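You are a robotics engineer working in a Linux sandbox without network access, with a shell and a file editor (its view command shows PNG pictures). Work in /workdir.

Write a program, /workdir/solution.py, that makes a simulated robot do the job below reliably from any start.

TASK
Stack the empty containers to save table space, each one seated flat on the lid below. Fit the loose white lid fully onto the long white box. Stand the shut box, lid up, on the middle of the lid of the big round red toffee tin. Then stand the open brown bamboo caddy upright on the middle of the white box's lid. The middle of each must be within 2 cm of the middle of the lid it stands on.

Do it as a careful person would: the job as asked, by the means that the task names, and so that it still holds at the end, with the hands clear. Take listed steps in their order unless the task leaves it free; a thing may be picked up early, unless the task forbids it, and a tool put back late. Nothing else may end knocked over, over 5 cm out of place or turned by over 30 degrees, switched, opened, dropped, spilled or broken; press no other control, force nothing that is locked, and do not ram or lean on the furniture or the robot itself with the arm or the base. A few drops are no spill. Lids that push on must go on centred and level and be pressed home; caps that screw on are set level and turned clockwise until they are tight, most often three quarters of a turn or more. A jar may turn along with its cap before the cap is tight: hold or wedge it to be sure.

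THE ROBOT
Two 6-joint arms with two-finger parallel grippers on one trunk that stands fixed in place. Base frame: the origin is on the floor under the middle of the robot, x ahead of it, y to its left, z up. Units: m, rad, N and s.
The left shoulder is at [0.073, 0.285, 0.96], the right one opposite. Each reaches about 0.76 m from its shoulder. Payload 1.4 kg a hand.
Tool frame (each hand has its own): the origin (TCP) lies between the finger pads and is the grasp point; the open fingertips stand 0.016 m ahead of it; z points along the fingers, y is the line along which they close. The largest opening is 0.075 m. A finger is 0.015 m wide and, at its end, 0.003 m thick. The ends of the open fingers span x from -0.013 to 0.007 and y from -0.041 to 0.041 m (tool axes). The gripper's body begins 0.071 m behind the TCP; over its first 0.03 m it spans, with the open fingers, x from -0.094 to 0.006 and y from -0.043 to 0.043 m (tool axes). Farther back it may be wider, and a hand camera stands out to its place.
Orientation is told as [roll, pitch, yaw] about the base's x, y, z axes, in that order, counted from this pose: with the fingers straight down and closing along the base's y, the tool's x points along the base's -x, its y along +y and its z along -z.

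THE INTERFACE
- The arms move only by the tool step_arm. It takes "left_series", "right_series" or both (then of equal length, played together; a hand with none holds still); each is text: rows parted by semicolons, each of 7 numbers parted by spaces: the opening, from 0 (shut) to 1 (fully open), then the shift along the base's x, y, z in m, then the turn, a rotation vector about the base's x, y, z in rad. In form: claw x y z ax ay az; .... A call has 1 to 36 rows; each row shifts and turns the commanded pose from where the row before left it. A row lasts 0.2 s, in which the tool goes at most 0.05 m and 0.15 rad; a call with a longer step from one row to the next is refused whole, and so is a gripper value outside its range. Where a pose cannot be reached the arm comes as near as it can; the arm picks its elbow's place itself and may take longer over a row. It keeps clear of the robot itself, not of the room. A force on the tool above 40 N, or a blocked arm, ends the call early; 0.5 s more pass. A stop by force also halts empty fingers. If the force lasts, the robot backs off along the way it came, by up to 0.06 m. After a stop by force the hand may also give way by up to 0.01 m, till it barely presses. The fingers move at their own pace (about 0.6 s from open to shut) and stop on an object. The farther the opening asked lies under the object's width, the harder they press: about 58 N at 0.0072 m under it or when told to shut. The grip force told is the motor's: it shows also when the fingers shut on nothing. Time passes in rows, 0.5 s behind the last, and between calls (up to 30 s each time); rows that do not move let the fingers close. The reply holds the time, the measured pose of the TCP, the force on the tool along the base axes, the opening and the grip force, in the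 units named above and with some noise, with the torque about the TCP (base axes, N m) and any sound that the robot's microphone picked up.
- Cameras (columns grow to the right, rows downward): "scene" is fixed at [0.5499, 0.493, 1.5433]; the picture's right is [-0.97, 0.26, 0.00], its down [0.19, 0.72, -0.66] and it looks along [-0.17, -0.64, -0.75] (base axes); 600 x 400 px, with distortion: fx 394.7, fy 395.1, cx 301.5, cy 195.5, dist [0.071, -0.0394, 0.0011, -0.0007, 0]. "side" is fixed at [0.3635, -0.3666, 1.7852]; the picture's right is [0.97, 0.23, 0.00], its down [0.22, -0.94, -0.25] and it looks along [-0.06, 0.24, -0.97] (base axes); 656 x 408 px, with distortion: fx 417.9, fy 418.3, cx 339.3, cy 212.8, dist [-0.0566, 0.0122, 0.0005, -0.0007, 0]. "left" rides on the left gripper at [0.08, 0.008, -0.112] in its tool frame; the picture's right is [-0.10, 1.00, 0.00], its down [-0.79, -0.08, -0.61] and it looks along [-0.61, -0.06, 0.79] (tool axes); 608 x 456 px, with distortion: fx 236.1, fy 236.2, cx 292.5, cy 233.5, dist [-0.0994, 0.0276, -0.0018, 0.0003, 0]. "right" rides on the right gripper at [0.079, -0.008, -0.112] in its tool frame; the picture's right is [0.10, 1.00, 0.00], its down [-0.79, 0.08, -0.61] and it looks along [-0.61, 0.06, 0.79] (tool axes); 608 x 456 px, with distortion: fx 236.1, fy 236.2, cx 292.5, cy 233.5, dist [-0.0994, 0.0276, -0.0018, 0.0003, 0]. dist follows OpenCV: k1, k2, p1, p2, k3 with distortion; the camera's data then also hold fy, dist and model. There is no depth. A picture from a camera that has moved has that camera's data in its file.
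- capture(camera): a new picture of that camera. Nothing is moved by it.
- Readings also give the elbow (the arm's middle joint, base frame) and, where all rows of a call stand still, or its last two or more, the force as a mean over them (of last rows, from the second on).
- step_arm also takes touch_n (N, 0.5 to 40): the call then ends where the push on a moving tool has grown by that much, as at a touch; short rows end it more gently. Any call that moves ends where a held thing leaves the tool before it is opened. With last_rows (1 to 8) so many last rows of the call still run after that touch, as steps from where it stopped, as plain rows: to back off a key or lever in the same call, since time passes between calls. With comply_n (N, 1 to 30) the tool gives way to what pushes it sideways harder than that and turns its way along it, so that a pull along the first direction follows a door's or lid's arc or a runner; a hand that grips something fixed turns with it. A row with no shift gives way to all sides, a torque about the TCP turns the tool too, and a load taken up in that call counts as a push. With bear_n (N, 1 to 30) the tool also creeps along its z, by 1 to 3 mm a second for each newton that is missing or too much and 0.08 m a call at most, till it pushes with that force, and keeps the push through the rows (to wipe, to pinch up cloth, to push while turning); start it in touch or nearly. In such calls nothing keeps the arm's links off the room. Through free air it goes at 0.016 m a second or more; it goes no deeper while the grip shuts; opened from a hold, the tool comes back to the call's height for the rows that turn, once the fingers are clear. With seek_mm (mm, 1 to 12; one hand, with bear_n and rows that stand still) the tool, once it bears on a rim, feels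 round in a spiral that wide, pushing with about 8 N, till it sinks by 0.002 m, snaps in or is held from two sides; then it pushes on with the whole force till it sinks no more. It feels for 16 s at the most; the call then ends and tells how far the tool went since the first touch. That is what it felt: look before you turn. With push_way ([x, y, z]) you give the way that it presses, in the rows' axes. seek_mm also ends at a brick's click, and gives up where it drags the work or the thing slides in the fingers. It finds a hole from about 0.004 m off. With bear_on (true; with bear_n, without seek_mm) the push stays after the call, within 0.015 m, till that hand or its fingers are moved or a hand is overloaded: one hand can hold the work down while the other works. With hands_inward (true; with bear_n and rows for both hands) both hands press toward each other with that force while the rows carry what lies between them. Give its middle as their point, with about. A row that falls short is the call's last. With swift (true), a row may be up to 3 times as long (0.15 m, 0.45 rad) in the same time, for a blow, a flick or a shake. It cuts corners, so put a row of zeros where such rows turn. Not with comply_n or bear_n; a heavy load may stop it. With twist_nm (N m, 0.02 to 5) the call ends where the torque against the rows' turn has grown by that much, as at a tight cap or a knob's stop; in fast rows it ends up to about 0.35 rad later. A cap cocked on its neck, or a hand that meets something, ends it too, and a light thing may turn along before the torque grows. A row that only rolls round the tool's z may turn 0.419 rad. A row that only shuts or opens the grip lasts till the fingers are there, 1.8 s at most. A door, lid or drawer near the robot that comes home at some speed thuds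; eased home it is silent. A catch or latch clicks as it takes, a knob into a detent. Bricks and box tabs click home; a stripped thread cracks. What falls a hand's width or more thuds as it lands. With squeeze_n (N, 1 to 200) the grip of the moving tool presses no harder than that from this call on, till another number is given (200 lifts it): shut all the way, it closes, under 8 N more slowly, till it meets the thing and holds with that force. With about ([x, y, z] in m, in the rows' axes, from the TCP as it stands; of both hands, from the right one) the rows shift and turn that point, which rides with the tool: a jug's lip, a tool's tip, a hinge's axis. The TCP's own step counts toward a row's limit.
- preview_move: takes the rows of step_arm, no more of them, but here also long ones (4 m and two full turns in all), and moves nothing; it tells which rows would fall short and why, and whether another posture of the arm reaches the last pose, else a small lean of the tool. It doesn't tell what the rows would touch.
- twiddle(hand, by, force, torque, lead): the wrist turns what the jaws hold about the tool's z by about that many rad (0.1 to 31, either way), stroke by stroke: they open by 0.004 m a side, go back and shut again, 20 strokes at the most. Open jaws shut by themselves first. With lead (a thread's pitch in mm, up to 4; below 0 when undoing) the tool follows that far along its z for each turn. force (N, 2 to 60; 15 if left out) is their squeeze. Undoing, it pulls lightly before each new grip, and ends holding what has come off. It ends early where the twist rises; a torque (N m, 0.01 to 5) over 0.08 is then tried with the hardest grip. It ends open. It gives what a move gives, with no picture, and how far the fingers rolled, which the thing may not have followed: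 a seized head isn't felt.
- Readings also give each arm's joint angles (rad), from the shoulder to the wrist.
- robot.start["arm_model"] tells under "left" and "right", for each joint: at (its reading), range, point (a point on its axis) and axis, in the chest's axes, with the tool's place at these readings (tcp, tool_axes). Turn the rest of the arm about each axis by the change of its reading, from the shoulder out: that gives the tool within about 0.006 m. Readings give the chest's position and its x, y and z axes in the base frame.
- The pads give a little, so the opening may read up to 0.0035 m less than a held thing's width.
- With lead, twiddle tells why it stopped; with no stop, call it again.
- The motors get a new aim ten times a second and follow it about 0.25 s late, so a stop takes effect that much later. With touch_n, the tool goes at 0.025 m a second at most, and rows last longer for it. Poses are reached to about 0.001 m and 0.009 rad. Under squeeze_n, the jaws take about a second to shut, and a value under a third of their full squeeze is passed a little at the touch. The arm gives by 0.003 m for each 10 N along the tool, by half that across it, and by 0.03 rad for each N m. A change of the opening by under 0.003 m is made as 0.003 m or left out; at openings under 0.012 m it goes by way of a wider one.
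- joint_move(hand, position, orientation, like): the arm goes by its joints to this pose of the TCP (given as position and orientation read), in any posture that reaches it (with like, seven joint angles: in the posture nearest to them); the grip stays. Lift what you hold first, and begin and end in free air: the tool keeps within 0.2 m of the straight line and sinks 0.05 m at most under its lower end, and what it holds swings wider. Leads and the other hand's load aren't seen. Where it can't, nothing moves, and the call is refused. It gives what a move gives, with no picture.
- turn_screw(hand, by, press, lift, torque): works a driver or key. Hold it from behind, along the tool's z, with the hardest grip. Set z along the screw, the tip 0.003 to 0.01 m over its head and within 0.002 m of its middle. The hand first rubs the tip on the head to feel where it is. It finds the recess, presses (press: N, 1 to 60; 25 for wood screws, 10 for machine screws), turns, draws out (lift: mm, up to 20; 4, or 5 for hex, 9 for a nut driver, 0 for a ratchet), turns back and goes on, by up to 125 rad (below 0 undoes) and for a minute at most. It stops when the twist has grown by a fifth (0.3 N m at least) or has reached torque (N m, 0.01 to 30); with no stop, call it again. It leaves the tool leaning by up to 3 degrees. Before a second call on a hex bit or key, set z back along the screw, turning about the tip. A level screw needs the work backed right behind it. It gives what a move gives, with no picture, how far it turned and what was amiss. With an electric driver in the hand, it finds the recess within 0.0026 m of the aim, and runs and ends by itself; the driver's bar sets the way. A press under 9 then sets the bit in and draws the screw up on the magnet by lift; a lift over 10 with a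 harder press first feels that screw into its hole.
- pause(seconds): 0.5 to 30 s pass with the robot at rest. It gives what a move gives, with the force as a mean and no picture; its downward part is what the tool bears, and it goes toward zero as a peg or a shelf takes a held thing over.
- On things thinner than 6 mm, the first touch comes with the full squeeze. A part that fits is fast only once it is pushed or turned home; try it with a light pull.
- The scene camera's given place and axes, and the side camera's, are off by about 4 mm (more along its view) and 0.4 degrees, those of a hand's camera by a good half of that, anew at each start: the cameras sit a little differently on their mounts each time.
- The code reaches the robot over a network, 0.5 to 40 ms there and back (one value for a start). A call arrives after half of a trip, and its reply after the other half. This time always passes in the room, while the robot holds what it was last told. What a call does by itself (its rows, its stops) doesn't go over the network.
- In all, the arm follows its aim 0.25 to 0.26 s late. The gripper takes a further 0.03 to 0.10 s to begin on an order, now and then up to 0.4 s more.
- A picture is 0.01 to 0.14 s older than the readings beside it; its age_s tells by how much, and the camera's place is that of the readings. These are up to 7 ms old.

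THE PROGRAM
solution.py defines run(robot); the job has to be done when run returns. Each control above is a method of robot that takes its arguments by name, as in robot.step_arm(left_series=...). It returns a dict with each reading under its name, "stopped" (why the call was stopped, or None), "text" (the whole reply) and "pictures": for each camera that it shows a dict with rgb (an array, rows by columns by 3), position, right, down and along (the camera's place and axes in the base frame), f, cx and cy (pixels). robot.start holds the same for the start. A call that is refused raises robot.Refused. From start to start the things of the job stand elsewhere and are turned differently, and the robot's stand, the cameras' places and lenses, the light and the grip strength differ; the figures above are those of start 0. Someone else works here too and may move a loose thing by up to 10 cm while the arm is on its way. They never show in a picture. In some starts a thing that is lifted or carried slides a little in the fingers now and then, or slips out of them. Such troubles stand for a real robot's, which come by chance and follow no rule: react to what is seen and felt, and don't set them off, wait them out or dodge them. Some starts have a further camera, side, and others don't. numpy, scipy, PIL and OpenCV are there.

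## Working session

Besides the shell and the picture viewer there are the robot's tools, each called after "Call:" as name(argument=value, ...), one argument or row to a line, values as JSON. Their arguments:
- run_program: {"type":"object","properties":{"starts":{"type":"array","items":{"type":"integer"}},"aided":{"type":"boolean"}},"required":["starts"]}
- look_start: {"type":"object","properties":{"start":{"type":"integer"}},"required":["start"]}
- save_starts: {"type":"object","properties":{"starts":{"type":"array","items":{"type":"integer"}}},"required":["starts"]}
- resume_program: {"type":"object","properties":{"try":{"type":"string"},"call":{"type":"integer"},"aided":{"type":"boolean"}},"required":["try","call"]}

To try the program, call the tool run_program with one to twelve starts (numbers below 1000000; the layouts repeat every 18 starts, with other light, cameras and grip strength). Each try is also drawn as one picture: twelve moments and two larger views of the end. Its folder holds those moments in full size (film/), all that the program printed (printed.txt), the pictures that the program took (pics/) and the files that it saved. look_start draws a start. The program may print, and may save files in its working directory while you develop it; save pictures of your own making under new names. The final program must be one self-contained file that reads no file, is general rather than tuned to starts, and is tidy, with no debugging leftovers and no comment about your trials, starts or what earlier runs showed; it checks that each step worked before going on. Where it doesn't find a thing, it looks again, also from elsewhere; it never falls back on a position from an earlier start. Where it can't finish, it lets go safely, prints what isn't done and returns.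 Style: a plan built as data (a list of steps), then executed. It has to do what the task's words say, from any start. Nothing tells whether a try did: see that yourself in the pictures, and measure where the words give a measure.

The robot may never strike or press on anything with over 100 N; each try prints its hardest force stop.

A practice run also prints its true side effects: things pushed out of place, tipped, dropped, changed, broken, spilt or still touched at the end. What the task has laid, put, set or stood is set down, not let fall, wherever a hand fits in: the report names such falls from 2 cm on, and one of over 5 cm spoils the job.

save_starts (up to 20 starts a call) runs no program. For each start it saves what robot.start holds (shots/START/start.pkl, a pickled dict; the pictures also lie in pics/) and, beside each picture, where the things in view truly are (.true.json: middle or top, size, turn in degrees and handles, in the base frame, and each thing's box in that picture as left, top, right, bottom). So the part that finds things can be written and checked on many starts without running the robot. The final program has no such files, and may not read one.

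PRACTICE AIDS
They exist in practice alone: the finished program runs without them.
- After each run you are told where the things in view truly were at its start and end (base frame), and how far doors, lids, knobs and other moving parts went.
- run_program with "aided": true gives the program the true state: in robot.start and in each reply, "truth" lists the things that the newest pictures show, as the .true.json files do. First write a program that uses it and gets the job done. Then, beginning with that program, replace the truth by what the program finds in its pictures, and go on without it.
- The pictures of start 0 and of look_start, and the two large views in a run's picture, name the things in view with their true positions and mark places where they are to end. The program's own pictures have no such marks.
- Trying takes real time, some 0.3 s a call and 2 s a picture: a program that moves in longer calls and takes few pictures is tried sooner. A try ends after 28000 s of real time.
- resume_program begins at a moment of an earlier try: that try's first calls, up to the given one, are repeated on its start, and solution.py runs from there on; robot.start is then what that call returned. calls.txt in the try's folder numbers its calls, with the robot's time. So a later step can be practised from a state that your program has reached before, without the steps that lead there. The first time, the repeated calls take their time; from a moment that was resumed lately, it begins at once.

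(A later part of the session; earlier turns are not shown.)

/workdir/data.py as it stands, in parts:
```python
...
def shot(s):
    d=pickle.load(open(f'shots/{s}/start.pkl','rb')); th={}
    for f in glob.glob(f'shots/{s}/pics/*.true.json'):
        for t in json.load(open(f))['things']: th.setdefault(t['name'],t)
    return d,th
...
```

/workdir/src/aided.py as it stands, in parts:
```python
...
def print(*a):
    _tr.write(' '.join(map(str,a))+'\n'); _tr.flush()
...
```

```bash
cd /workdir && cat src/motion.py src/vision.py
```

```text
"""Shuts the long white box, stands it on the toffee tin and stands the bamboo caddy on top."""
from collections import Counter, namedtuple
from contextlib import suppress
from itertools import islice, product

import cv2
import numpy as np
from numpy.linalg import inv, norm
from scipy.ndimage import correlate1d, map_coordinates
from scipy.spatial.transform import Rotation

TABLE = 0.75
UP = np.array([0.0, 0.0, 1.0])
FINGERS_DOWN = np.diag([-1.0, 1.0, -1.0])
SIDE = {"left": 1.0, "right": -1.0}
OPENING = 0.075
UPPER_ARM, FOREARM, FOREARM_BEND, WRIST, HAND, HAND_OFFSET = 0.264, 0.2522, 0.2402, 0.074, 0.1663, 0.044
JOINT_PLAY = np.array([0.0032, 0.0118, 0.0062, 0.0042, 0.004, 0.004])


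def turn(axis, degrees):
    return Rotation.from_euler(axis, degrees, degrees=True).as_matrix()


def rotvec(R):
    return Rotation.from_matrix(R).as_rotvec()


def rotmat(w):
    return Rotation.from_rotvec(w).as_matrix()


def pose(p, R=np.eye(3)):
    T = np.eye(4)
    T[:3, :3], T[:3, 3] = R, p
    return T


def shifted(T, d):
    return pose(T[:3, 3] + d, T[:3, :3])


def raised(T, dz):
    return shifted(T, dz * UP)


def spun(T, degrees):
    return T @ pose([0, 0, 0], turn("z", degrees))


def upright(T):
    return pose(T[:3, 3], turn("z", bearing(T[:3, 0])))


def above(T, height):
    return T @ pose([0, 0, height])


def backed(tool, distance):
    return tool @ pose([0, 0, -distance])


def apart(A, B):
    return norm(A[:2, 3] - B[:2, 3])


def bearing(direction):
    return np.degrees(np.arctan2(direction[1], direction[0]))


def apply(T, points):
    return np.asarray(points) @ T[:3, :3].T + T[:3, 3]


def tool_axes(yaw, lean=0.0):
    return turn("z", yaw) @ turn("y", -lean) @ FINGERS_DOWN


def between(A, B, n):
    w = rotvec(B[:3, :3] @ A[:3, :3].T)
    return [pose(A[:3, 3] + t * (B[:3, 3] - A[:3, 3]), rotmat(t * w) @ A[:3, :3]) for t in n]


def arm_base(hand):
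    return np.array([0.06, 0.3 * SIDE[hand], 0.96])


def inverse_kinematics(hand, T):
    R = T[:3, :3]
    wrist = T[:3, 3] - HAND * R[:, 2] - HAND_OFFSET * R[:, 0] - arm_base(hand)
    swing = np.arctan2(wrist[1], wrist[0])
    out, across = np.array([np.cos(swing), np.sin(swing), 0.0]), np.array([-np.sin(swing), np.cos(swing), 0.0])
    pitch = np.arctan2(-R[2, 2], R[:, 2] @ out)
    r, h = wrist @ out - 0.02 - WRIST * np.cos(pitch), wrist[2] + WRIST * np.sin(pitch)
    span = np.hypot(r, h)
    d = np.clip(span, 0.05, UPPER_ARM + FOREARM - 1e-6)
    shoulder = np.arctan2(r, h) - np.arccos((UPPER_ARM ** 2 + d * d - FOREARM ** 2) / (2 * UPPER_ARM * d))
    elbow = np.arccos((d * d - UPPER_ARM ** 2 - FOREARM ** 2) / (2 * UPPER_ARM * FOREARM)) + FOREARM_BEND
    unrolled = -np.sin(pitch) * out - np.cos(pitch) * UP
    roll = np.arctan2(R[:, 0] @ np.cross(R[:, 2], unrolled), R[:, 0] @ unrolled)
    sideways = np.arcsin(np.clip(R[:, 2] @ across, -1, 1))
    return np.array([swing, shoulder, elbow, pitch + np.pi / 2 - shoulder - elbow, sideways, roll]), span


def forward_kinematics(hand, q):
    swing, shoulder, elbow, flex, sideways, roll = q
    pitch, fore = shoulder + elbow + flex - np.pi / 2, shoulder + elbow - FOREARM_BEND
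    r = 0.02 + UPPER_ARM * np.sin(shoulder) + FOREARM * np.sin(fore) + WRIST * np.cos(pitch)
    h = UPPER_ARM * np.cos(shoulder) + FOREARM * np.cos(fore) - WRIST * np.sin(pitch)
    R = (Rotation.from_euler("ZY", [swing, pitch]) * Rotation.from_euler("ZX", [sideways, roll])).as_matrix() @ turn("y", 90)
    wrist = arm_base(hand) + [r * np.cos(swing), r * np.sin(swing), h]
    return pose(wrist + HAND * R[:, 2] + HAND_OFFSET * R[:, 0], R)


def reach_margin(hand, T):
    q, span = inverse_kinematics(hand, T)
    return min(10 * (UPPER_ARM + FOREARM - span), 10 * (span - 0.22), 1.536 - abs(q[3]), 1.536 - abs(q[4]), 2.059 - abs(q[5]))


def within_reach(hand, T):
    """Draws a pose in toward the arm's base as far as it takes to lie well within reach."""
    inward = (arm_base(hand) - T[:3, 3]) * [1, 1, 0]
    return max((shifted(T, d * inward / norm(inward)) for d in np.arange(0, 0.1, 0.005)), key=lambda P: min(reach_margin(hand, P), 0.3))


def facing(hand, T):
    """Spins a pose till its x points away from the arm's base."""
    return spun(T, bearing((T[:3, 3] - arm_base(hand)) @ T[:3, :3]))


class Setback(Exception):
    """A step cannot go on as it was begun."""


class Arm:
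    """Moves one arm. Its joints stay behind their aim by some play, so the aim is set ahead by that much."""

    def __init__(self, robot, name):
        self.robot, self.name = robot, name
        self.lead, self.strain = np.zeros(6), np.zeros(6)
        self.claw, self.heard = 1.0, ""
        self.read(robot.start)

    def read(self, reply):
        R = Rotation.from_euler("xyz", reply[self.name + "_orientation"]).as_matrix() @ FINGERS_DOWN
        self.pose = pose(reply[self.name + "_position"], R)
        self.gap = reply[self.name + "_finger_gap"]
        self.force = np.array(reply[self.name + "_ft_force"])
        self.heard += " ".join(line for line in reply["text"].split("\n") if line.startswith("heard"))

    def play(self, steps, **options):
        for i in range(0, len(steps), 36):
            rows = "; ".join(" ".join("%.5f" % v for v in (self.claw, *s)) for s in steps[i:i + 36])
            reply = self.robot.step_arm(**{self.name + "_series": rows}, **options)
            self.read(reply)
            if reply["stopped"]:
                self.lead, self.strain = np.zeros(6), np.zeros(6)
                raise Setback(reply["stopped"])

    def follow(self, joints, touching=False):
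        """Goes along joint positions. What a touch holds back is kept as strain, which the next move takes out."""
        previous = inverse_kinematics(self.name, self.pose)[0]
        aim, steps = forward_kinematics(self.name, previous + self.lead + self.strain), []
        for q in joints:
            self.lead = np.clip(self.lead + 8 * (q - previous), -JOINT_PLAY, JOINT_PLAY)
            new = forward_kinematics(self.name, q + self.lead)
            step = np.r_[new[:3, 3] - aim[:3, 3], rotvec(new[:3, :3] @ aim[:3, :3].T)]
            parts = int(max(norm(step[:3]) / 0.048, norm(step[3:]) / 0.145)) + 1
            steps += [step / parts] * parts
            previous, aim = q, new
        self.play(steps)
        behind = self.lead + previous - inverse_kinematics(self.name, self.pose)[0]
        self.lead = np.clip(behind, -JOINT_PLAY, JOINT_PLAY)
        self.strain = (behind - self.lead) * touching

    def timing(self, goal, pace):
        d, w = goal[:3, 3] - self.pose[:3, 3], rotvec(goal[:3, :3] @ self.pose[:3, :3].T)
        n = int(max(norm(d), 0.2 * norm(w)) / pace) + 1
        t = np.arange(1, n + 1) / n
        return t - 0.6 * np.sin(2 * np.pi * t) / (2 * np.pi) if pace > 0.006 else t

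    def glide(self, goal, pace=0.004, touching=False):
        self.follow([inverse_kinematics(self.name, T)[0] for T in between(self.pose, goal, self.timing(goal, pace))], touching)

    def swing(self, goal, pace=0.025):
        a, b = (inverse_kinematics(self.name, T)[0] for T in (self.pose, goal))
        self.follow([a + t * (b - a) for t in self.timing(goal, pace)])

    def reach(self, goal, pace=0.004, tolerance=0.006):
        for _ in range(4):
            self.glide(goal, pace)
            if norm(self.pose[:3, 3] - goal[:3, 3]) < tolerance:
                return
        if norm(self.pose[:3, 3] - goal[:3, 3]) > 3 * tolerance:
            raise Setback("the %s hand is held up" % self.name)

    def withdraw(self, goal):
        self.reach(within_reach(self.name, goal), 0.01)

    def lower(self, most):
        """Goes straight down in short steps, and tells whether something held the hand up."""
        start = self.pose
        for depth in np.arange(0.003, most, 0.003):
            self.glide(raised(start, -depth), 0.002, touching=True)
            if depth - (start[2, 3] - self.pose[2, 3]) > 0.0035:
                return True
        return False

    def shift(self, dz, pace=0.003):
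        n = int(abs(dz) / pace) + 1
        self.play([[0, 0, dz / n, 0, 0, 0]] * n)

    def grip(self, gap, **options):
        if gap / OPENING != self.claw:
            self.claw = gap / OPENING
            self.play([np.zeros(6)] * 3, **options)


class Edges:
    """Points along a thing's edges, with each edge's direction and the normals of the two faces that meet in it."""

    def __init__(self, segments, spacing=0.005):
        rows = []
        for a, b, first, second in segments:
            a, b = np.array(a, float), np.array(b, float)
            length = norm(b - a)
            n = max(1, round(length / spacing))
            rows += [(a + (b - a) * (i + 0.5) / n, (b - a) / length, first, second) for i in range(n)]
        self.points, self.directions, self.first, self.second = np.array(rows, float).transpose(1, 0, 2)
        self.outward = self.first + self.second
        self.outward /= norm(self.outward, axis=1, keepdims=True)

    def outline(self, eye):
        rays = eye - self.points
        return np.sum(rays * self.first, -1) * np.sum(rays * self.second, -1) < 0


def rectangle(length, width):
    return np.array([[1, 1, 0], [-1, 1, 0], [-1, -1, 0], [1, -1, 0]]) * [length / 2, width / 2, 0]


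def circle(radius, n=40):
    angles = np.arange(n) * 2 * np.pi / n
    return radius * np.column_stack([np.cos(angles), np.sin(angles), np.zeros(n)])


def prism(corners, low, high, ends=(-1, 1)):
    following = np.roll(corners, -1, axis=0)
    normals = np.cross(following - corners, UP)
    normals /= norm(normals, axis=1, keepdims=True)
    segments = []
    for a, b, normal, before in zip(corners, following, normals, np.roll(normals, 1, axis=0)):
        segments.append((a + low * UP, a + high * UP, before, normal))
        segments += [(a + z * UP, b + z * UP, normal, end * UP) for end, z in ((-1, low), (1, high)) if end in ends]
    return segments


def stroke(points, facing):
    """A line on a face that looks along facing; it is always part of the outline, and its inside lies on its left."""
    points, facing = np.array(points), np.array(facing)
    normals = np.cross(np.diff(points, axis=0), facing)
    return [(a, b, facing + 0.01 * n, -facing + 0.01 * n) for a, b, n in zip(points, points[1:], normals)]


def loop(corners, height):
    return stroke(np.vstack([corners, corners[:1]]) + height * UP, UP)


def ramp(value, zero, one):
    return np.clip((value - zero) / (one - zero), 0, 1)


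def disc(radius):
    return cv2.getStructuringElement(cv2.MORPH_ELLIPSE, (2 * int(radius) + 1,) * 2)


FIXED = [0.012, 0.012, 0.003, 0.007, 0.007, 0.1]
RIDING = [0.012, 0.012, 0.012, 0.05, 0.05, 0.1]
TABLE_POINTS = np.array([(x, y, TABLE) for x in np.arange(0.3, 0.8, 0.01) for y in np.arange(-0.5, 0.6, 0.01)])
STEP = np.array([0.06, 0.14, 0.25, 0.33, 0.22, 0, -0.22, -0.33, -0.25, -0.14, -0.06])
RIDGE = np.array([-0.15, -0.2, -0.15, 0.0, 0.3, 0.4, 0.3, 0.0, -0.15, -0.2, -0.15])


class View:
    """A picture as maps of the colours that matter, taken relative to the table's colour."""

    def __init__(self, picture, spread=FIXED):
        self.spread = spread
        self.frame = pose(picture["position"], rotmat(rotvec(np.column_stack([picture[k] for k in ("right", "down", "along")]))))
        self.focal = np.array([picture["f"], picture.get("fy", picture["f"])])
        self.centre = np.array([picture["cx"], picture["cy"]])
        self.lens = picture.get("dist", np.zeros(5))
        rgb = cv2.GaussianBlur(picture["rgb"].astype(np.float32), (0, 0), 0.8) + 3
        burnt = ramp(rgb.max(2), 248, 256)
        self.clear = np.pad(np.ones(np.subtract(burnt.shape, 6), np.uint8), 3)
        rgb /= self.table_colour(rgb)
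        light = rgb.mean(2)
        ruddy, golden = np.log(rgb[..., 0] / rgb[..., 1]), np.log(rgb[..., 1] / rgb[..., 2])
        warm = ruddy + golden
        red = ramp(ruddy - golden, 0.15, 0.4) * ramp(ruddy, 0.2, 0.4)
        brown = ramp(golden, 0.04, 0.15) * ramp(ruddy, 0.12, 0.25) * ramp(light, 0.5, 0.3) * (1 - red)
        self.maps = {
            "card": ramp(warm, 0.01, 0.09) * ramp(warm, 0.3, 0.2) * ramp(light, 0.15, 0.25) * (1 - burnt),
            "red": cv2.morphologyEx(red, cv2.MORPH_OPEN, disc(0.002 * self.focal[0] / max(self.eye[2] - TABLE - 0.08, 0.12))),
            "brown": cv2.morphologyEx(brown, cv2.MORPH_CLOSE, disc(5)),
            "ink": ramp(ruddy, 0.0, 0.4) * 3 * ramp(light, 0.2, 0.3),
            "dark": ramp(light, 0.9, 0.15),
        }

    def table_colour(self, rgb):
        pixels = self.project(TABLE_POINTS)
        columns, rows = np.int32(pixels[self.sees(pixels)].T.round())
        colours = cv2.blur(rgb, (3, 3))[rows, columns] if len(rows) > 100 else rgb[::8, ::8].reshape(-1, 3)
        colours = colours[np.argsort(colours.max(1))[:max(100, np.sum(colours.max(1) < 248))]]
        colours = colours[colours.mean(1) > 0.6 * np.percentile(colours.mean(1), 95)]
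        tint = np.log(colours[:, 0] / colours[:, 2])
        return np.median(colours[tint < np.percentile(tint, 25) + 0.035], axis=0)

    @property
    def eye(self):
        return self.frame[:3, 3]

    def project(self, points):
        p = (points - self.eye) @ self.frame[:3, :3]
        flat = p[..., :2] / np.maximum(p[..., 2:], 1e-3)
        flat *= np.minimum(1, 2.2 / (norm(flat, axis=-1, keepdims=True) + 1e-9))
        x, y = flat[..., 0], flat[..., 1]
        k1, k2, p1, p2, k3 = self.lens
        r2 = x * x + y * y
        scale = 1 + r2 * (k1 + r2 * (k2 + r2 * k3))
        bent = np.stack([x * scale + 2 * p1 * x * y + p2 * (r2 + 2 * x * x), y * scale + p1 * (r2 + 2 * y * y) + 2 * p2 * x * y], -1)
        return bent * self.focal + self.centre

    def sample(self, image, pixels):
        return map_coordinates(image, [pixels[..., 1], pixels[..., 0]], order=1, output=np.float32)

    def sees(self, pixels):
        return self.sample(self.clear, pixels) > 0.99

    def hide(self, points, margin=3):
        hull = cv2.convexHull(np.int32(self.project(points).round()))
        cv2.fillConvexPoly(self.clear, hull, 0)
        cv2.polylines(self.clear, [hull], True, 0, 2 * margin)

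    def trace(self, edges, colour, T, reach):
        """Looks across each outline point for the edge in the picture; gives points, normals, pixels and strengths."""
        chosen = edges.outline(apply(inv(T), self.eye))
        points = edges.points[chosen]
        at, ahead, out = (self.project(apply(T, points + 1e-4 * d)) for d in (0, edges.directions[chosen], edges.outward[chosen]))
        along = (ahead - at) / (norm(ahead - at, axis=1, keepdims=True) + 1e-12)
        normals = along[:, ::-1] * [1, -1]
        normals *= np.sign(np.sum(normals * (out - at), axis=1, keepdims=True))
        seen = self.sees(at)
        points, at, along, normals = points[seen], at[seen], along[seen], normals[seen]
        offsets = np.arange(-reach - 3, reach + 3.1, 0.5)
        line = at[:, None] + offsets[:, None] * normals[:, None]
        profile = np.mean([self.sample(self.maps[colour], line + s * along[:, None]) for s in (-1.5, 0, 1.5)], axis=0)
        kernel = RIDGE if colour == "ink" else STEP
        response = (correlate1d(profile, kernel, axis=1) * self.sees(line))[:, 5:-5]
        offsets = offsets[5:-5]
        best = 1 + np.argmax((response * (1 - 0.4 * (offsets / reach) ** 2))[:, 1:-1], axis=1)
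        before, peak, after = (response[np.arange(len(best)), best + i] for i in (-1, 0, 1))
        found = offsets[best] + np.clip(0.25 * (after - before) / np.maximum(2 * peak - before - after, 1e-6), -0.5, 0.5)
        return points, normals, at + found[:, None] * normals, ramp(peak, 0.12, 0.35)


def nudged(T, change):
    return T @ pose(change[:3], rotmat(change[3:]))


def fit(view, marks, guess, spread, slack):
    """Moves a thing's pose, within the given spread, till its marks lie on the picture's edges.

    Gives the pose and, for each mark, how many of its points are in view and how many of them lie on an edge."""
    change, spread = np.zeros(6), np.asarray(spread, float)
    pixel = norm(apply(guess, marks[0][0].points.mean(0)) - view.eye) / view.focal[0]
    for reach in np.maximum(2, np.geomspace(slack, 0.001, 6) // pixel):
        traces = [view.trace(edges, colour, nudged(guess, change), reach) for edges, colour in marks]
        points, normals, pixels, strength = (np.concatenate(part) for part in zip(*traces))

        def misfit(c):
            return np.sum((view.project(apply(nudged(guess, c), points)) - pixels) * normals, axis=1)

        for scale in (0.5, 0.3, 0.25):
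            error = misfit(change)
            slope = np.column_stack([(misfit(change + 1e-5 * e) - error) / 1e-5 for e in np.eye(6)])
            weight = strength / (1 + (error / (scale * reach + 0.2)) ** 2) ** 2 / (0.6 * reach) ** 2
            change -= np.linalg.solve(slope.T * weight @ slope + np.diag(spread ** -2), slope.T @ (weight * error) + change / spread ** 2)
    hits = np.split(strength * (np.abs(misfit(change)) < 0.7 * reach), np.cumsum([len(t[0]) for t in traces])[:-1])
    return nudged(guess, change), [(len(h), float(h.sum())) for h in hits]


FINGER_BACK = np.array([[0.0061, 0.0217, -0.0448], [0.0061, 0.0075, -0.0104], [0.0061, 0.0031, 0.0152], [0.0061, 0.0006, 0.0152]])
FINGER_FACE = np.array([[0.0061, 0.0006, 0.0152], [-0.007, 0.0006, 0.0152], [-0.0396, 0.0006, -0.0308]])
FINGER_ROOT = np.array([[0.007, 0.026, -0.06], [-0.055, 0.0, -0.06], [-0.055, 0.026, -0.06], [0.007, 0.0, -0.06]])
PALM = np.array([[x, y, z] for x in (0.008, -0.09) for y in (-0.06, 0.06) for z in (-0.061, -0.13)])


def finger(points, gap, side):
    return (points + [0, gap / 2, 0]) * [1, side, 1]


def finger_edges(gap):
    lines = [(finger(line, gap, side)[::side], np.multiply(facing, [1, side, 1]))
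             for side in (1, -1) for line, facing in ((FINGER_BACK, [1, 0, 0]), (FINGER_FACE, [0, -1, 0]))]
    return Edges([segment for line in lines for segment in stroke(*line)], 0.003)


def hide_gripper(view, tool, gap):
    view.hide(apply(tool, PALM))
    for side in (1, -1):
        view.hide(apply(tool, finger(np.vstack([FINGER_BACK, FINGER_FACE, FINGER_ROOT]), gap, side)), 2)
```

```bash
cd /workdir && cat src/things.py src/debug.py tr.sh vv.py build.sh sub.py lib.py data.py
```

```text
class Kind:
    """What a thing looks like, in a frame whose origin is the middle of its underside."""

    def __init__(self, name, colour, shell, probes, details=(), hollow=0, long=False, slack=0.012, share=0.5):
        self.name, self.colour, self.probes, self.hollow = name, colour, probes, hollow
        self.slack, self.share = slack, share
        self.marks = [(Edges(shell), colour), *details]
        self.coarse = Edges(shell, 0.015)
        self.corners = np.array([end for segment in shell for end in segment[:2]])
        self.height = max(edges.points[:, 2].max() for edges, _ in self.marks)
        self.long = long
        self.yaws = range(0, 180, 6) if long else [0]

    def distance(self, points):
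        """Roughly how far points, given in the thing's frame, lie outside it."""
        length, width, _ = self.corners.max(0)
        beside = np.max(np.abs(points[:, :2]) - [length, width], axis=1) if self.long else norm(points[:, :2], axis=1) - width
        return np.maximum(beside, points[:, 2] - self.height)

    def turned_like(self, T, other):
        """Of the poses in which the thing looks the same, the one that is turned most like another."""
        angle = bearing(other[:3, 0] @ T[:3, :3])
        return spun(T, 180 * round(angle / 180) if self.long else angle)


def label(height):
    return [(Edges(loop(rectangle(0.0465, 0.0278), height), 0.004), "ink")]


LID_PLAN, BOX_PLAN = rectangle(0.134, 0.066), rectangle(0.130, 0.062)
LID = Kind("lid", "card", prism(LID_PLAN, 0, 0.018), circle(0.028, 10) + 0.016 * UP, label(0.018), hollow=-1, long=True)
BOX = Kind("box", "card", prism(BOX_PLAN, 0, 0.052), circle(0.022, 10) + 0.045 * UP,
           [(Edges(loop(rectangle(0.127, 0.059), 0.052)), "dark")], hollow=1, long=True)
SHUT = Kind("shut box", "card", prism(BOX_PLAN, 0, 0.036, [-1]) + prism(LID_PLAN, 0.036, 0.054, [1]),
            circle(0.028, 10) + 0.052 * UP, label(0.054), long=True)
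TIN = Kind("tin", "red", prism(circle(0.095, 60), 0.062, 0.076), circle(0.085, 16) + 0.079 * UP,
           [(Edges(loop(circle(0.075)[::-1], 0.079), 0.012), "red")], slack=0.025, share=0.3)
CADDY = Kind("caddy", "brown", prism(circle(0.045, 32), 0, 0.136), np.vstack([circle(0.035, 6) + z * UP for z in (0.03, 0.1)]),
             slack=0.025, share=0.4)


def contrast(view, kind, places, R):
    """For each place, how much more of the thing's colour lies just inside its outline than just outside."""
    edges = kind.coarse
    i, j = np.nonzero(edges.outline(((view.eye - places) @ R)[:, None]))
    points, out = places[i] + edges.points[j] @ R.T, 0.005 * edges.outward[j] @ R.T
    inner, outer = view.project(points - out), view.project(points + out)
    gain = (view.sample(view.maps[kind.colour], inner) - view.sample(view.maps[kind.colour], outer)) * view.sees(outer)
    return np.bincount(i, gain, len(places)) / (np.bincount(i, minlength=len(places)) + 1)


def search(view, kind, near, radius):
    """Gives the likeliest poses of a thing that stands in the plane of a given pose and round it, best first."""
    steps = np.arange(-radius, radius + 0.001, 0.006)
    places = apply(near, [(x, y, 0) for x in steps for y in steps if np.hypot(x, y) <= radius])
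    turns = [near[:3, :3] @ turn("z", yaw) for yaw in kind.yaws]
    pixels = view.project(places[:, None] + kind.probes)
    seen = view.sees(pixels)
    cover = (view.sample(view.maps[kind.colour], pixels) * seen).sum(1) / (seen.sum(1) + 1)
    places = places[np.argsort(-cover)[:min(np.sum(cover > 0.35), 12000 // len(kind.yaws) + 400)]]
    if len(places) == 0:
        return
    scores = np.array([contrast(view, kind, places, R) for R in turns])
    while scores.max() > 0.1:
        k, i = np.unravel_index(np.argmax(scores), scores.shape)
        yield pose(places[i], turns[k])
        scores[:, norm(places - places[i], axis=1) < 0.03] = 0


def match(view, kind, guess, spread, slack=0.012, least=0.2):
    """Fits a thing near a guess; gives a grade from 0 (it is not there) to 1, and the pose."""
    T, support = fit(view, kind.marks, guess, spread, slack)
    eye = apply(inv(T), view.eye)
    whole, in_view, hits = np.sum([(edges.outline(eye).sum(), *counts)
                                   for (edges, colour), counts in zip(kind.marks, support) if colour != "ink"], axis=0)
    probes = view.project(apply(T, kind.probes))
    shade = np.sum((view.sample(view.maps["dark"], probes) - 0.3) * view.sees(probes))
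    if hits < max(kind.share * in_view, least * whole, 5) or kind.hollow * shade < 0:
        return 0.0, T
    return 2 * hits / (in_view + whole), T


def locate(view, kind, guess, radius=0.13, spread=None):
    """Gives the best grade and pose of a thing that stands within a radius of a guess."""
    guesses = [guess, *islice(search(view, kind, guess, radius), 3)]
    return max((match(view, kind, T, spread or view.spread, kind.slack) for T in guesses), key=lambda found: found[0])


# ---- development tracing ----
import pickle as _pk, time as _time, traceback as _tb
_tr=open('trace.txt','w'); _LOG=[]; _MV=[]; _ST={'clock':0,'truth':{},'n':0}
np.set_printoptions(precision=1,suppress=True,linewidth=200)
def _t(*a): _tr.write('%5.1f '%_ST['clock']+' '.join(map(str,a))+'\n'); _tr.flush()
_NAMES={'lid':'long white box lid','box':'long white box','shut box':'long white box','tin':'toffee tin lid','caddy':'bamboo caddy'}
def _p(T): return '%s y%.1f t%.1f'%(T[:3,3]*1e3,bearing(T[:3,0]),np.degrees(np.arccos(min(1,abs(T[2,2])))))
def _tru(k):
    t=_ST['truth'].get(_NAMES[k.name]); 
    return '' if not t else 'TRUE %s y%d t%d'%(np.round(np.array(t['centre'])*1e3),t['yaw'],t['tilt'])
class _Rob:
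    def __init__(s,r): s.r=r; s.start=r.start; s.Refused=r.Refused
    def _n(s,rep):
        _ST['clock']=rep.get('clock',_ST['clock']); _ST['n']+=1
        for t in rep.get('truth') or []: _ST['truth'][t['name']]=t
        h=[l for l in rep['text'].split('\n') if l.startswith('heard')]
        if h or rep.get('stopped'): _t('!!',h,rep.get('stopped'))
        return rep
    def step_arm(s,**k):
        rep=s._n(s.r.step_arm(**k)); h='left' if 'left_series' in k else 'right'
        _MV.append((h,np.array([r.split() for r in k[h+'_series'].split(';')],float),rep[h+'_position'],rep[h+'_orientation'],rep[h+'_joint angles'],rep[h+'_ft_force'],rep['stopped'],_ST['n'])); return rep
    def capture(s,**k):
        rep=s._n(s.r.capture(**k)); _ST['pic']=rep['pictures'][k['camera']]; _ST['cam']=k['camera']; return rep
_vi=View.__init__
def _vinit(s,p,*a):
    _vi(s,p,*a); s.id=len(_LOG); ok,j=cv2.imencode('.png',np.ascontiguousarray(p['rgb'][:,:,::-1]))
    _LOG.append(dict(pic={k:v for k,v in p.items() if k!='rgb'},png=j,cam=_ST['cam'],call=_ST['n'],truth=dict(_ST['truth']),fits=[],frame=s.frame))
View.__init__=_vinit
def _rec(view,kind,guess,out,what):
    L=_LOG[view.id]; L['frame']=view.frame; L['fits'].append(dict(kind=kind.name,guess=guess,grade=out[0],T=out[1],clear=np.packbits(view.clear),what=what))
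    if what!='survey' or out[0]: _t('  #%d %s %s %s g%.2f'%(view.id,L['cam'],what,kind.name,out[0]),_p(out[1]),'d',(out[1]-guess)[:3,3]*1e3 if what!='survey' else '',_tru(kind))
_m,_l=match,locate
def match(view,kind,guess,*a,**k):
    out=_m(view,kind,guess,*a,**k)
    if not _ST.get('in'): _rec(view,kind,guess,out,'match')
    return out
def locate(view,kind,guess,*a,**k):
    _ST['in']=1; out=_l(view,kind,guess,*a,**k); _ST['in']=0
    _rec(view,kind,guess,out,'survey' if _ST.get('survey') else 'locate'); return out
def _wrap(cls,name,after=None,before=None):
    f=getattr(cls,name)
    def g(s,*a,**k):
        if before: before(s,*a)
        out=f(s,*a,**k)
        if after: after(s,out,*a)
        return out
    setattr(cls,name,g)
_wrap(Job,'recognise',lambda s,o,*a:(_ST.update(survey=0),_t('SURVEY',o,{k.name:_p(T) for k,T in s.places.items()})),lambda s,*a:_ST.update(survey=1))
_wrap(Job,'plan',lambda s,o,k,*a:_t('PLAN',k.name,o[0].name,'lean %.0f y%.3f'%(np.degrees(np.arccos(-o[1][2,2])),o[1][1,3]),_p(o[2]),'->',_p(o[3][0]),'margins %.2f'%reach_margin(o[0].name,o[2]@o[1]),[round(float(reach_margin(o[0].name,T@o[1])),2) for T in o[3]]))
_wrap(Job,'hook_lid',lambda s,o,h,box,side:_t('HOOK',o,'depth vs first look %.1f'%((.052-(inv(box)@h.carried)[2,3])*1e3)))
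_wrap(Job,'inspect',lambda s,o,*a:_t('INSPECT',{k.name:_p(v) for k,v in s.stacked.items()},_rel()))
def _rel():
    t=_ST['truth']
    return '' if not t else 'TRUE '+' '.join(str(np.round(np.subtract(t[n]['centre'],t['toffee tin lid']['centre'])*1e3)) for n in ('long white box','bamboo caddy') if n in t)
_tri=triangulate
def triangulate(views,kind,guess):
    o=_tri(views,kind,guess); _t('  TRI',kind.name,None if o is None else _p(o),_rel()); return o
_wrap(Job,'let_go',None,lambda s:_t('LETGO',_tb.format_exc().strip().split('\n')[-1]))
_wrap(Arm,'follow',lambda s,o,j,*a:_t('    mv',s.name[0],'c%d'%_ST['n'],s.pose[:3,3]*1e3,'err',(s.pose-forward_kinematics(s.name,j[-1]))[:3,3]*1e3,'f',s.force,'T' if a and a[0] else ''))
_wrap(Arm,'lower',lambda s,o,*a:_t('  lower',o,'z %.1f'%(s.pose[2,3]*1e3)))
_wrap(Arm,'shift',lambda s,o,*a:_t('    shift %.3f'%a[0],s.pose[:3,3]*1e3,'f',s.force))
_wrap(Arm,'grip',lambda s,o,*a:_t('  grip',s.name,a[0],'gap',s.gap))
_wrap(Hand,'look_past_load',lambda s,o:_t('  hold',s.load.name,s.hold[:3,3]*1e3,np.degrees(rotvec(s.hold[:3,:3]@FINGERS_DOWN)),'gap',s.gap))
_run=run
def run(robot):
    t0=_time.process_time()
    try: _run(_Rob(robot))
    finally:
        _t('END cpu %.0f calls %d'%(_time.process_time()-t0,_ST['n'])); _pk.dump(_LOG,open('views.pkl','wb')); _pk.dump((_MV,{k:v for k,v in robot.start.items() if k!='pictures'}),open('moves.pkl','wb'))
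#!/bin/bash
# short trace: only decisions
grep -v '    mv\| survey \|match \|shift\|grip\| hold\| locate ' runs/$1/trace.txt | cut -c1-${2:-200}
# vv.py RUN cols size ids...   id[:k][m]  (k = fit index -> crop; m = colour map)
from lib import *
import sys
run,cols,size=sys.argv[1],int(sys.argv[2]),int(sys.argv[3]); ims=[]
for a in sys.argv[4:]:
    if '/' in a: run,a=a.split('/')
    m=a.endswith('m'); a=a.rstrip('m'); i,*k=map(int,a.split(':'))
    if k:
        L,p,v=vget(run,i,k[0]); f=L['fits'][k[0]]; kind=KINDS[f['kind']]
        ims.append(crop(p,v,kind,f['T'],size,f"{run[-4:]}#{i} {f['kind']} {f['grade']:.2f}",kind.colour if m else None))
    else:
        L,p,v=vget(run,i); im=np.ascontiguousarray(p['rgb'][:,:,::-1]) if not m else np.uint8(255*np.dstack([v.maps['card'],v.maps['brown'],v.maps['red']]).clip(0,1))
        for j,f in enumerate(L['fits']):
            if f['grade'] or f['what']!='survey': v.clear=np.unpackbits(f['clear'])[:v.clear.size].reshape(v.clear.shape); draw(im,v,KINDS[f['kind']].marks,f['T'],(0,255,0) if f['grade'] else (0,0,255))
        c=np.zeros((size,size*4//3,3),np.uint8); s=min(size/im.shape[0],c.shape[1]/im.shape[1]); im=cv2.resize(im,None,fx=s,fy=s,interpolation=cv2.INTER_AREA)[:size,:c.shape[1]]; c[:im.shape[0],:im.shape[1]]=im
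        ims.append(caption(c,f"{run[-4:]}#{i} {L['cam']}"))
w=max(i.shape[1] for i in ims); sheet([np.pad(i,((0,0),(0,w-i.shape[1]),(0,0))) for i in ims],cols)
#!/bin/bash
cd /workdir
cat src/motion.py src/vision.py src/things.py src/task.py > solution.py
[ "$1" = dev ] && cat src/debug.py >> solution.py
python -c "import ast;ast.parse(open('solution.py').read())" && wc -l solution.py
def sub(f,*pairs):
    s=open(f).read()
    for a,b in zip(pairs[::2],pairs[1::2]):
        assert s.count(a)==1,(f,a,s.count(a)); s=s.replace(a,b)
    open(f,'w').write(s)
from data import *
from data import label as caption, LID as NL, BOX as NB, TIN as NT, CAD as NC
from scipy.ndimage import map_coordinates, correlate1d
import time,itertools
from itertools import islice
for _f in ('motion','vision','things'): exec(open(f'src/{_f}.py').read())
np.set_printoptions(precision=1,suppress=True,linewidth=200)
def draw(im,view,marks,T,col=(0,255,0),z=1,o=(0,0)):
    if len(marks)==1 and marks[0][0].points[:,2].max()>.29: return im
    for e,c in marks:
        ch=e.outline(apply(np.linalg.inv(T),view.eye)); q=view.project(apply(T,e.points[ch])); s=view.sees(q)
        for p,k in zip(q,s): cv2.circle(im,tuple(np.int32(((p-o+0.5)*z-0.5)*16)),16,col if k else (255,0,255),-1,cv2.LINE_AA,4)
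    return im
def tpose(th,kind):
    if kind is TIN: return pose(np.r_[th[NT]['centre'][:2],.75],np.eye(3))
    t=th[{LID:NL,BOX:NB,SHUT:NB,CADDY:NC}[kind]]
    return pose(np.array(t['centre'])-{LID:.009,BOX:.026,SHUT:.026,CADDY:.068}[kind]*UP,turn('z',t['yaw']))
@functools.lru_cache(50)
def mount(run,cam):
    best=None
    for l in log(run):
        if l['cam']==cam and l['gap'][cam]>0.07 and l['tag'] in('survey','lid50','boxed','end'):
            v=View(l['pic']); T=l['tool'][cam]; F,q=fit(v,[(finger_edges(l['gap'][cam]),'dark')],T,[.002]*3+[.004]*3,0.005)
            if best is None or q[0][1]>best[0]: best=(q[0][1],np.linalg.inv(F)@v.frame)
    return best[1]
def view(run,l):
    c=l['cam']; v=View(l['pic'],RIDING if c in SIDE else FIXED)
    if c in SIDE: v.frame=l['tool'][c]@mount(run,c); hide_gripper(v,l['tool'][c],l['gap'][c])
    return v
RUNS=['009_start1','012_start2','012_start3','012_start4','012_start5','012_start6','012_start7']
def crop(l_or_pic,v,kind,T,size=300,text='',cmap=None,G=None,z=None):
    pic=l_or_pic.get('pic',l_or_pic); q=v.project(apply(T,kind.corners)); q=np.clip(q,0,pic['rgb'].shape[1::-1]); c=(q.min(0)+q.max(0))/2; r=max(40,0.62*np.ptp(q,axis=0).max()); z=size/2/r; o=c-r
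    M=np.array([[z,0,-(o[0]-0.5)*z-0.5],[0,z,-(o[1]-0.5)*z-0.5]])
    src=pic['rgb'][:,:,::-1] if cmap is None else np.dstack([np.uint8(np.clip(v.maps[cmap],0,1)*255)]*3)
    im=cv2.warpAffine(np.ascontiguousarray(src),M,(size,size),flags=cv2.INTER_CUBIC)
    if G is not None: draw(im,v,kind.marks,G,(255,0,0),z,o)
    return caption(draw(im,v,kind.marks,T,(0,255,0),z,o),text)
def sheet(ims,cols,out='view/a.png'):
    ims=list(ims)
    while len(ims)%cols: ims.append(ims[0]*0)
    cv2.imwrite(out,np.vstack([np.hstack(ims[i:i+cols]) for i in range(0,len(ims),cols)]))
KINDS={k.name:k for k in (LID,BOX,SHUT,TIN,CADDY)}
@functools.lru_cache(4)
def views(run): return pickle.load(open(glob.glob(f'runs/{run}*/views.pkl')[0] if '_' not in run else f'runs/{run}/views.pkl','rb'))
def vget(run,i,k=None):
    L=views(run)[i]; p=dict(L['pic']); p['rgb']=cv2.imdecode(L['png'],1)[:,:,::-1].copy(); v=View(p,RIDING if L['cam'] in SIDE else FIXED); v.frame=L['frame']
    if k is not None and L['fits']: v.clear=np.unpackbits(L['fits'][k]['clear'])[:v.clear.size].reshape(v.clear.shape)
    return L,p,v
import pickle,cv2,numpy as np,functools
from mont import mont
@functools.lru_cache(4)
def log(run): return pickle.load(open(f'runs/{run}/log.pkl','rb'))
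def get(run,tag,cam,k=0):
    L=[l for l in log(run) if l['tag']==tag and l['cam']==cam]
    return L[k] if len(L)>k else None
def label(im,t):
    im=np.ascontiguousarray(im); cv2.putText(im,t,(3,14),0,0.5,(0,255,255),1); return im
LID,BOX,TIN,CAD='long white box lid','long white box','toffee tin lid','bamboo caddy'
import json,glob
def shot(s):
    d=pickle.load(open(f'shots/{s}/start.pkl','rb')); th={}
    for f in glob.glob(f'shots/{s}/pics/*.true.json'):
        for t in json.load(open(f))['things']: th.setdefault(t['name'],t)
    return d,th
def proj(p,P):
    R=np.array([p['right'],p['down'],p['along']]); K=np.array([[p['f'],0,p['cx']],[0,p.get('fy',p['f']),p['cy']],[0,0,1]])
    return cv2.projectPoints((np.array(P,float).reshape(-1,3)-p['position'])@R.T,np.zeros(3),np.zeros(3),K,np.array(p.get('dist',np.zeros(5))))[0][:,0]
```

```bash
cd /workdir && python - <<'E'
from lib import *
for s in range(18):
    d,th=shot(s)
    b,l,t,c=(th[n] for n in (NB,NL,NT,NC))
    rb=np.hypot(b['centre'][0]-.06,b['centre'][1]+.3); 
    print(s,'box',np.round(b['centre'][:2],3),b['yaw'],'r %.3f'%rb,'| lid',np.round(l['centre'][:2],3),l['yaw'],'| tin',np.round(t['centre'][:2],3),'rR %.3f rL %.3f'%(np.hypot(t['centre'][0]-.06,t['centre'][1]+.3),np.hypot(t['centre'][0]-.06,t['centre'][1]-.3)),'| cad',np.round(c['centre'][:2],3),'rL %.3f'%np.hypot(c['centre'][0]-.06,c['centre'][1]-.3),list(d['pictures']))
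print([ (n,np.round(t['centre'],2),np.round(t['size'],3)) for n,t in shot(4)[1].items()])
E
./tr.sh 019_start4 170 | head -70
```

```text
0 box [ 0.5 -0.4] -90.0 r 0.405 | lid [ 0.3 -0.2] -90.0 | tin [ 0.5 -0.1] rR 0.506 rL 0.562 | cad [0.5 0.2] rL 0.403 ['scene', 'right', 'left', 'side']
1 box [ 0.5 -0.2] -90.0 r 0.446 | lid [ 0.4 -0.2] -90.0 | tin [0.6 0. ] rR 0.575 rL 0.575 | cad [0.5 0.2] rL 0.455 ['scene', 'right', 'left', 'side']
2 box [ 0.4 -0.4] -90.0 r 0.399 | lid [ 0.4 -0.2] -90.0 | tin [ 0.6 -0.1] rR 0.550 rL 0.602 | cad [0.4 0.2] rL 0.368 ['scene', 'right', 'left', 'side']
3 box [ 0.5 -0.2] -90.0 r 0.429 | lid [ 0.4 -0.1] -90.0 | tin [0.6 0.1] rR 0.602 rL 0.550 | cad [0.4 0.3] rL 0.365 ['scene', 'right', 'left', 'side']
4 box [ 0.6 -0.3] -90.0 r 0.512 | lid [ 0.4 -0.2] -90.0 | tin [ 0.6 -0.1] rR 0.595 rL 0.644 | cad [0.4 0.1] rL 0.376 ['scene', 'right', 'left', 'side']
5 box [ 0.5 -0.4] -90.0 r 0.437 | lid [ 0.4 -0.2] -90.0 | tin [0.6 0. ] rR 0.575 rL 0.575 | cad [0.5 0.2] rL 0.479 ['scene', 'right', 'left', 'side']
6 box [ 0.4 -0.2] -90.0 r 0.364 | lid [ 0.3 -0.1] -90.0 | tin [0.5 0.1] rR 0.562 rL 0.506 | cad [0.4 0.3] rL 0.389 ['scene', 'right', 'left', 'side']
7 box [ 0.4 -0.3] -90.0 r 0.390 | lid [ 0.4 -0.2] -90.0 | tin [ 0.6 -0.1] rR 0.550 rL 0.602 | cad [0.4 0.2] rL 0.314 ['scene', 'right', 'left', 'side']
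8 box [ 0.5 -0.3] -90.0 r 0.413 | lid [ 0.4 -0.2] -90.0 | tin [0.6 0. ] rR 0.575 rL 0.575 | cad [0.4 0.3] rL 0.311 ['scene', 'right', 'left', 'side']
9 box [ 0.5 -0.2] -90.0 r 0.432 | lid [ 0.4 -0.1] -90.0 | tin [0.6 0.1] rR 0.602 rL 0.550 | cad [0.4 0.2] rL 0.325 ['scene', 'right', 'left', 'side']
10 box [ 0.5 -0.3] -90.0 r 0.446 | lid [ 0.4 -0.2] -90.0 | tin [0.6 0. ] rR 0.575 rL 0.575 | cad [0.4 0.2] rL 0.354 ['scene', 'right', 'left', 'side']
11 box [ 0.5 -0.2] -90.0 r 0.468 | lid [ 0.4 -0.1] -90.0 | tin [0.6 0.1] rR 0.602 rL 0.550 | cad [0.4 0.2] rL 0.334 ['scene', 'right', 'left', 'side']
12 box [ 0.4 -0.3] -90.0 r 0.357 | lid [ 0.3 -0.2] -90.0 | tin [0.5 0. ] rR 0.533 rL 0.533 | cad [0.4 0.3] rL 0.385 ['scene', 'right', 'left', 'side']
13 box [ 0.5 -0.2] -90.0 r 0.455 | lid [ 0.4 -0.2] -90.0 | tin [ 0.6 -0.1] rR 0.550 rL 0.602 | cad [0.3 0.1] rL 0.346 ['scene', 'right', 'left', 'side']
14 box [ 0.5 -0.4] -90.0 r 0.480 | lid [ 0.4 -0.2] -90.0 | tin [0.6 0. ] rR 0.618 rL 0.618 | cad [0.6 0.2] rL 0.510 ['scene', 'right', 'left', 'side']
15 box [ 0.5 -0.2] -90.0 r 0.467 | lid [ 0.4 -0.2] -90.0 | tin [0.6 0. ] rR 0.575 rL 0.575 | cad [0.4 0.2] rL 0.378 ['scene', 'right', 'left', 'side']
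16 box [ 0.5 -0.3] -90.0 r 0.430 | lid [ 0.4 -0.1] -90.0 | tin [0.6 0.1] rR 0.602 rL 0.550 | cad [0.5 0.3] rL 0.429 ['scene', 'right', 'left', 'side']
17 box [ 0.5 -0.4] -90.0 r 0.473 | lid [ 0.4 -0.2] -90.0 | tin [ 0.6 -0.1] rR 0.550 rL 0.602 | cad [0.5 0.2] rL 0.500 ['scene', 'right', 'left', 'side']
[('long white box', array([ 0.6, -0.3,  0.8]), array([0.1, 0.1, 0.1])), ('toffee tin lid', array([ 0.6, -0.1,  0.8]), array([0.2, 0.2, 0. ])), ('bamboo caddy', array([0.4, 0.1, 0.8]), array([0.1, 0.1, 0.1])), ('long white box lid', array([ 0.4, -0.2,  0.8]), array([0.1, 0.1, 0. ])), ('toffee tin', array([ 0.6, -0.1,  0.8]), array([0.2, 0.2, 0.1]))]
  5.5 SURVEY None {'tin': '[585.3 -53.4 747.7] y-8.4 t0.0', 'caddy': '[377.1 129.3 749.2] y-0.7 t0.1', 'box': '[ 564.6 -348.4  749. ] y90.7 t0.2', 'lid': '[ 402.9 -234.2 
  5.5 PLAN lid right lean 0 y0.000 [ 402.9 -234.2  748.7] y89.4 t0.0 -> [ 564.6 -348.4  844. ] y90.7 t0.0 margins 0.81 [0.12, 0.25]
 48.0   lower True z 825.7
 48.0 HOOK False depth vs first look -6.2
 74.5   lower True z 804.8
 74.5 HOOK True depth vs first look 14.3
 75.5 !! ['heard: snap'] None
 85.6 PLAN shut box right lean 30 y0.000 [ 584.  -341.6  754.7] y85.3 t0.0 -> [585.3 -53.4 861.7] y25.2 t0.0 margins 0.01 [0.12, 0.22]
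 98.8 LETGO <run_path>.Setback: the shut box is out of reach
104.4   TRI shut box [ 5.8 -1.5 -0.1] y77.6 t0.0 TRUE [ -17. -285.  -44.] [-204.  181.   -2.]
104.4 INSPECT {'shut box': '[ 5.8 -1.5 -0.1] y77.6 t0.0'} TRUE [ -17. -285.  -44.] [-204.  181.   -2.]
104.4 SURVEY None {'tin': '[584.2 -55.1 743.7] y-0.0 t0.1', 'caddy': '[377.8 129.5 750.2] y-0.8 t0.1', 'shut box': '[590.  -56.7 822.6] y77.6 t0.1'}
104.4 PLAN caddy right lean 55 y-0.043 [377.8 129.5 750.2] y44.2 t0.0 -> [590.  -56.7 911.6] y24.7 t0.0 margins 1.31 [0.46, 0.65]
139.3   TRI caddy [-8.9 -3.  94.8] y77.3 t0.1 TRUE [ -17. -285.  -44.] [ -4.  -5. 162.]
141.1   TRI caddy [ 3.  -2.  91.9] y78.0 t0.1 TRUE [ -17. -285.  -44.] [ 11.  -5. 156.]
151.9   lower False z 989.1
151.9 LETGO <run_path>.Setback: the caddy finds no rest
165.9   lower True z 1017.1
167.9 !! ['heard: thud'] None
182.4   TRI shut box [ 5.8 -1.8 -0.3] y78.3 t0.0 TRUE [ -17. -285.  -44.] [ 61. 226. -24.]
182.4 INSPECT {'shut box': '[ 5.8 -1.8 -0.3] y78.3 t0.0'} TRUE [ -17. -285.  -44.] [ 61. 226. -24.]
182.4 SURVEY None {'tin': '[584.1 -55.2 743. ] y-0.0 t0.1', 'caddy': '[646.4 162.8 750. ] y0.1 t0.1', 'shut box': '[589.7 -57.1 821.7] y78.3 t0.1'}
182.4 PLAN caddy left lean 65 y-0.043 [646.4 162.8 750. ] y-14.9 t0.0 -> [589.6 -57.2 910.7] y-34.0 t0.0 margins 1.16 [0.39, 0.55]
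189.1 LETGO <run_path>.Setback: the caddy is not where it was
196.4   TRI shut box [ 5.8 -1.7 -0.5] y78.4 t0.0 TRUE [ -17. -285.  -44.] [ 61. 226. -24.]
196.4 INSPECT {'shut box': '[ 5.8 -1.7 -0.5] y78.4 t0.0'} TRUE [ -17. -285.  -44.] [ 61. 226. -24.]
196.4 SURVEY None {'tin': '[584.2 -55.1 743.6] y-0.0 t0.0', 'caddy': '[646.3 162.8 750. ] y0.1 t0.1', 'shut box': '[590.  -56.8 822.2] y78.4 t0.1'}
196.4 PLAN caddy left lean 65 y0.043 [646.3 162.8 750. ] y-14.9 t0.0 -> [589.9 -56.9 911.2] y-34.0 t0.0 margins 1.17 [0.39, 0.54]
202.9 LETGO <run_path>.Setback: the caddy is not where it was
209.0 END cpu 15 calls 161
```

```bash
cd /workdir && grep -n "shut box" runs/019_start4/trace.txt | sed -n 1,60p | grep "^[0-9]*:104" | cut -c1-150; grep -n "shut box" runs/019_start1/trace.txt | tail -12 | cut -c1-150; cat s4.py
```

```text
129:104.4   #20 side survey shut box g0.59 [600.7 -60.  826. ] y77.6 t0.0 d  TRUE [ 583. -335.  776.] y-92 t0
130:104.4   #21 left survey shut box g0.55 [578.7 -16.4 821.4] y69.6 t1.6 d  TRUE [ 583. -335.  776.] y-92 t0
131:104.4   #22 right survey shut box g0.50 [598.9 -80.2 824.6] y109.8 t2.0 d  TRUE [ 583. -335.  776.] y-92 t0
132:104.4   TRI shut box [ 5.8 -1.5 -0.1] y77.6 t0.0 TRUE [ -17. -285.  -44.] [-204.  181.   -2.]
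133:104.4 INSPECT {'shut box': '[ 5.8 -1.5 -0.1] y77.6 t0.0'} TRUE [ -17. -285.  -44.] [-204.  181.   -2.]
134:104.4 SURVEY None {'tin': '[584.2 -55.1 743.7] y-0.0 t0.1', 'caddy': '[377.8 129.5 750.2] y-0.8 t0.1', 'shut box': '[590.  -56.7 822.6] y77.6 t0.1
86: 75.8   #16 right match shut box g0.69 [ 515.7 -240.6  767.8] y92.2 t2.1 d [-1.9 -0.7  3.7] TRUE [ 513. -242.  793.] y-90 t0
87: 75.8   hold shut box [14.7  0.2 18.7] [-0.  35.1  0.2] gap 0.0645
90: 83.1   #17 right match shut box g0.67 [547.3  -0.9 863.5] y31.6 t1.3 d [ 0.3 -0.1 -0.2] TRUE [548.  -6. 885.] y-150 t2
91: 83.1   hold shut box [14.6 -0.  19. ] [ 0.3 35.3  0.2] gap 0.0645
96: 86.1   #18 right match shut box g0.64 [552.    8.8 865.8] y32.5 t2.4 d [-0.   0.4 -0.1] TRUE [551.   2. 886.] y-150 t1
97: 86.1   hold shut box [14.6  0.3 19.1] [ 0.1 35.3 -0. ] gap 0.0645
114:102.9   #19 scene locate shut box g0.79 [554.2   1.8 831.2] y29.4 t0.1 d [ 4.7  3.7 -1.5] TRUE [556.   4. 855.] y-150 t0
115:102.9   #20 side locate shut box g0.64 [555.6   5.3 832.2] y29.5 t0.1 d [ 2.9  2.  -0.4] TRUE [556.   4. 855.] y-150 t0
116:102.9   #21 right locate shut box g0.00 [564.    9.8 824.8] y4.5 t3.2 d [-3.6 -1.1 -1. ] TRUE [556.   4. 855.] y-150 t0
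117:102.9   TRI shut box [ 4.   2.9 -1.5] y29.4 t0.1 TRUE [ 6.  4. 35.] [-38. 248.  -2.]
118:102.9 INSPECT {'shut box': '[ 4.   2.9 -1.5] y29.4 t0.1'} TRUE [ 6.  4. 35.] [-38. 248.  -2.]
181:153.6 INSPECT {'shut box': '[ 4.   2.9 -1.5] y29.4 t0.1', 'caddy': '[11.7  0.8 56.8] y28.7 t0.3'} TRUE [ 9.  1. 35.] [ 12.   2. 131.]
from lib import *
import sys
rng=np.random.default_rng(0)
if len(sys.argv)>3:
    for K in (LID,BOX,SHUT): K.colour="warm card"; K.marks[0]=(K.marks[0][0],"warm card")
cases={'lid':[(t,'right',LID) for t in('lid140','lid50')],'box':[(t,'right',BOX) for t in('lid140','lid50','lidheld','beside')],'shut':[(t,'right',SHUT) for t in('lidon','pressed','box130','box70','boxleft','boxed')],
'tin':[(t,'right',TIN) for t in('overtin','ontin','boxleft','boxed')]+[(t,'left',TIN) for t in('boxed','end')],'cad':[(t,'left',CADDY) for t in('cad50','cadin','released','cadleft','end')],'stack':[(t,'left',SHUT) for t in('boxed','cadheld','overbox','cadleft')]}
res=[]
for tag,cam,kind in cases[sys.argv[1]]:
    print('%-8s'%tag,end='')
    for run in [r for r in RUNS if r[-1] not in "25" or sys.argv[1]=="lid"]:
        l=get(run,tag,cam)
        if l is None: print('%-24s'%'',end=''); continue
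        v=view(run,l); G=tpose(l['all'],kind)
        if kind is BOX and tag in('lidheld','beside'): v.hide(apply(tpose(l['all'],LID),LID.corners),6)
        if kind is TIN and tag in('boxheld','overtin','ontin'): v.hide(apply(tpose(l['all'],SHUT),SHUT.corners),6)
        if kind is not CADDY and tag in('cadheld','overbox'): v.hide(apply(tpose(l['all'],CADDY),CADDY.corners),6)
        g,F=locate(v,kind,shifted(G,rng.normal(size=3)*[.004,.004,.003]))
        d=(apply(F,kind.height/2*UP)-apply(G,kind.height/2*UP))*1e3
        sh=v.sample(v.maps['dark'],v.project(apply(F,kind.probes))).mean()
        print('|%.2f %.2f %3.0f %3.0f %3.0f  '%(g,sh,*d),end=''); res.append((g,run,l,v,F,kind))
    print()
res.sort(key=lambda r:r[0]); ims=[]
for g,run,l,v,F,kind in res[int(sys.argv[2]):][:9]: ims+=[crop(l,v,kind,F,text=f"{run[-1]}{l['tag']} {g:.2f}"),crop(l,v,kind,F,cmap=kind.colour)]
sheet(ims,6,f'view/{sys.argv[1]}.png')
```

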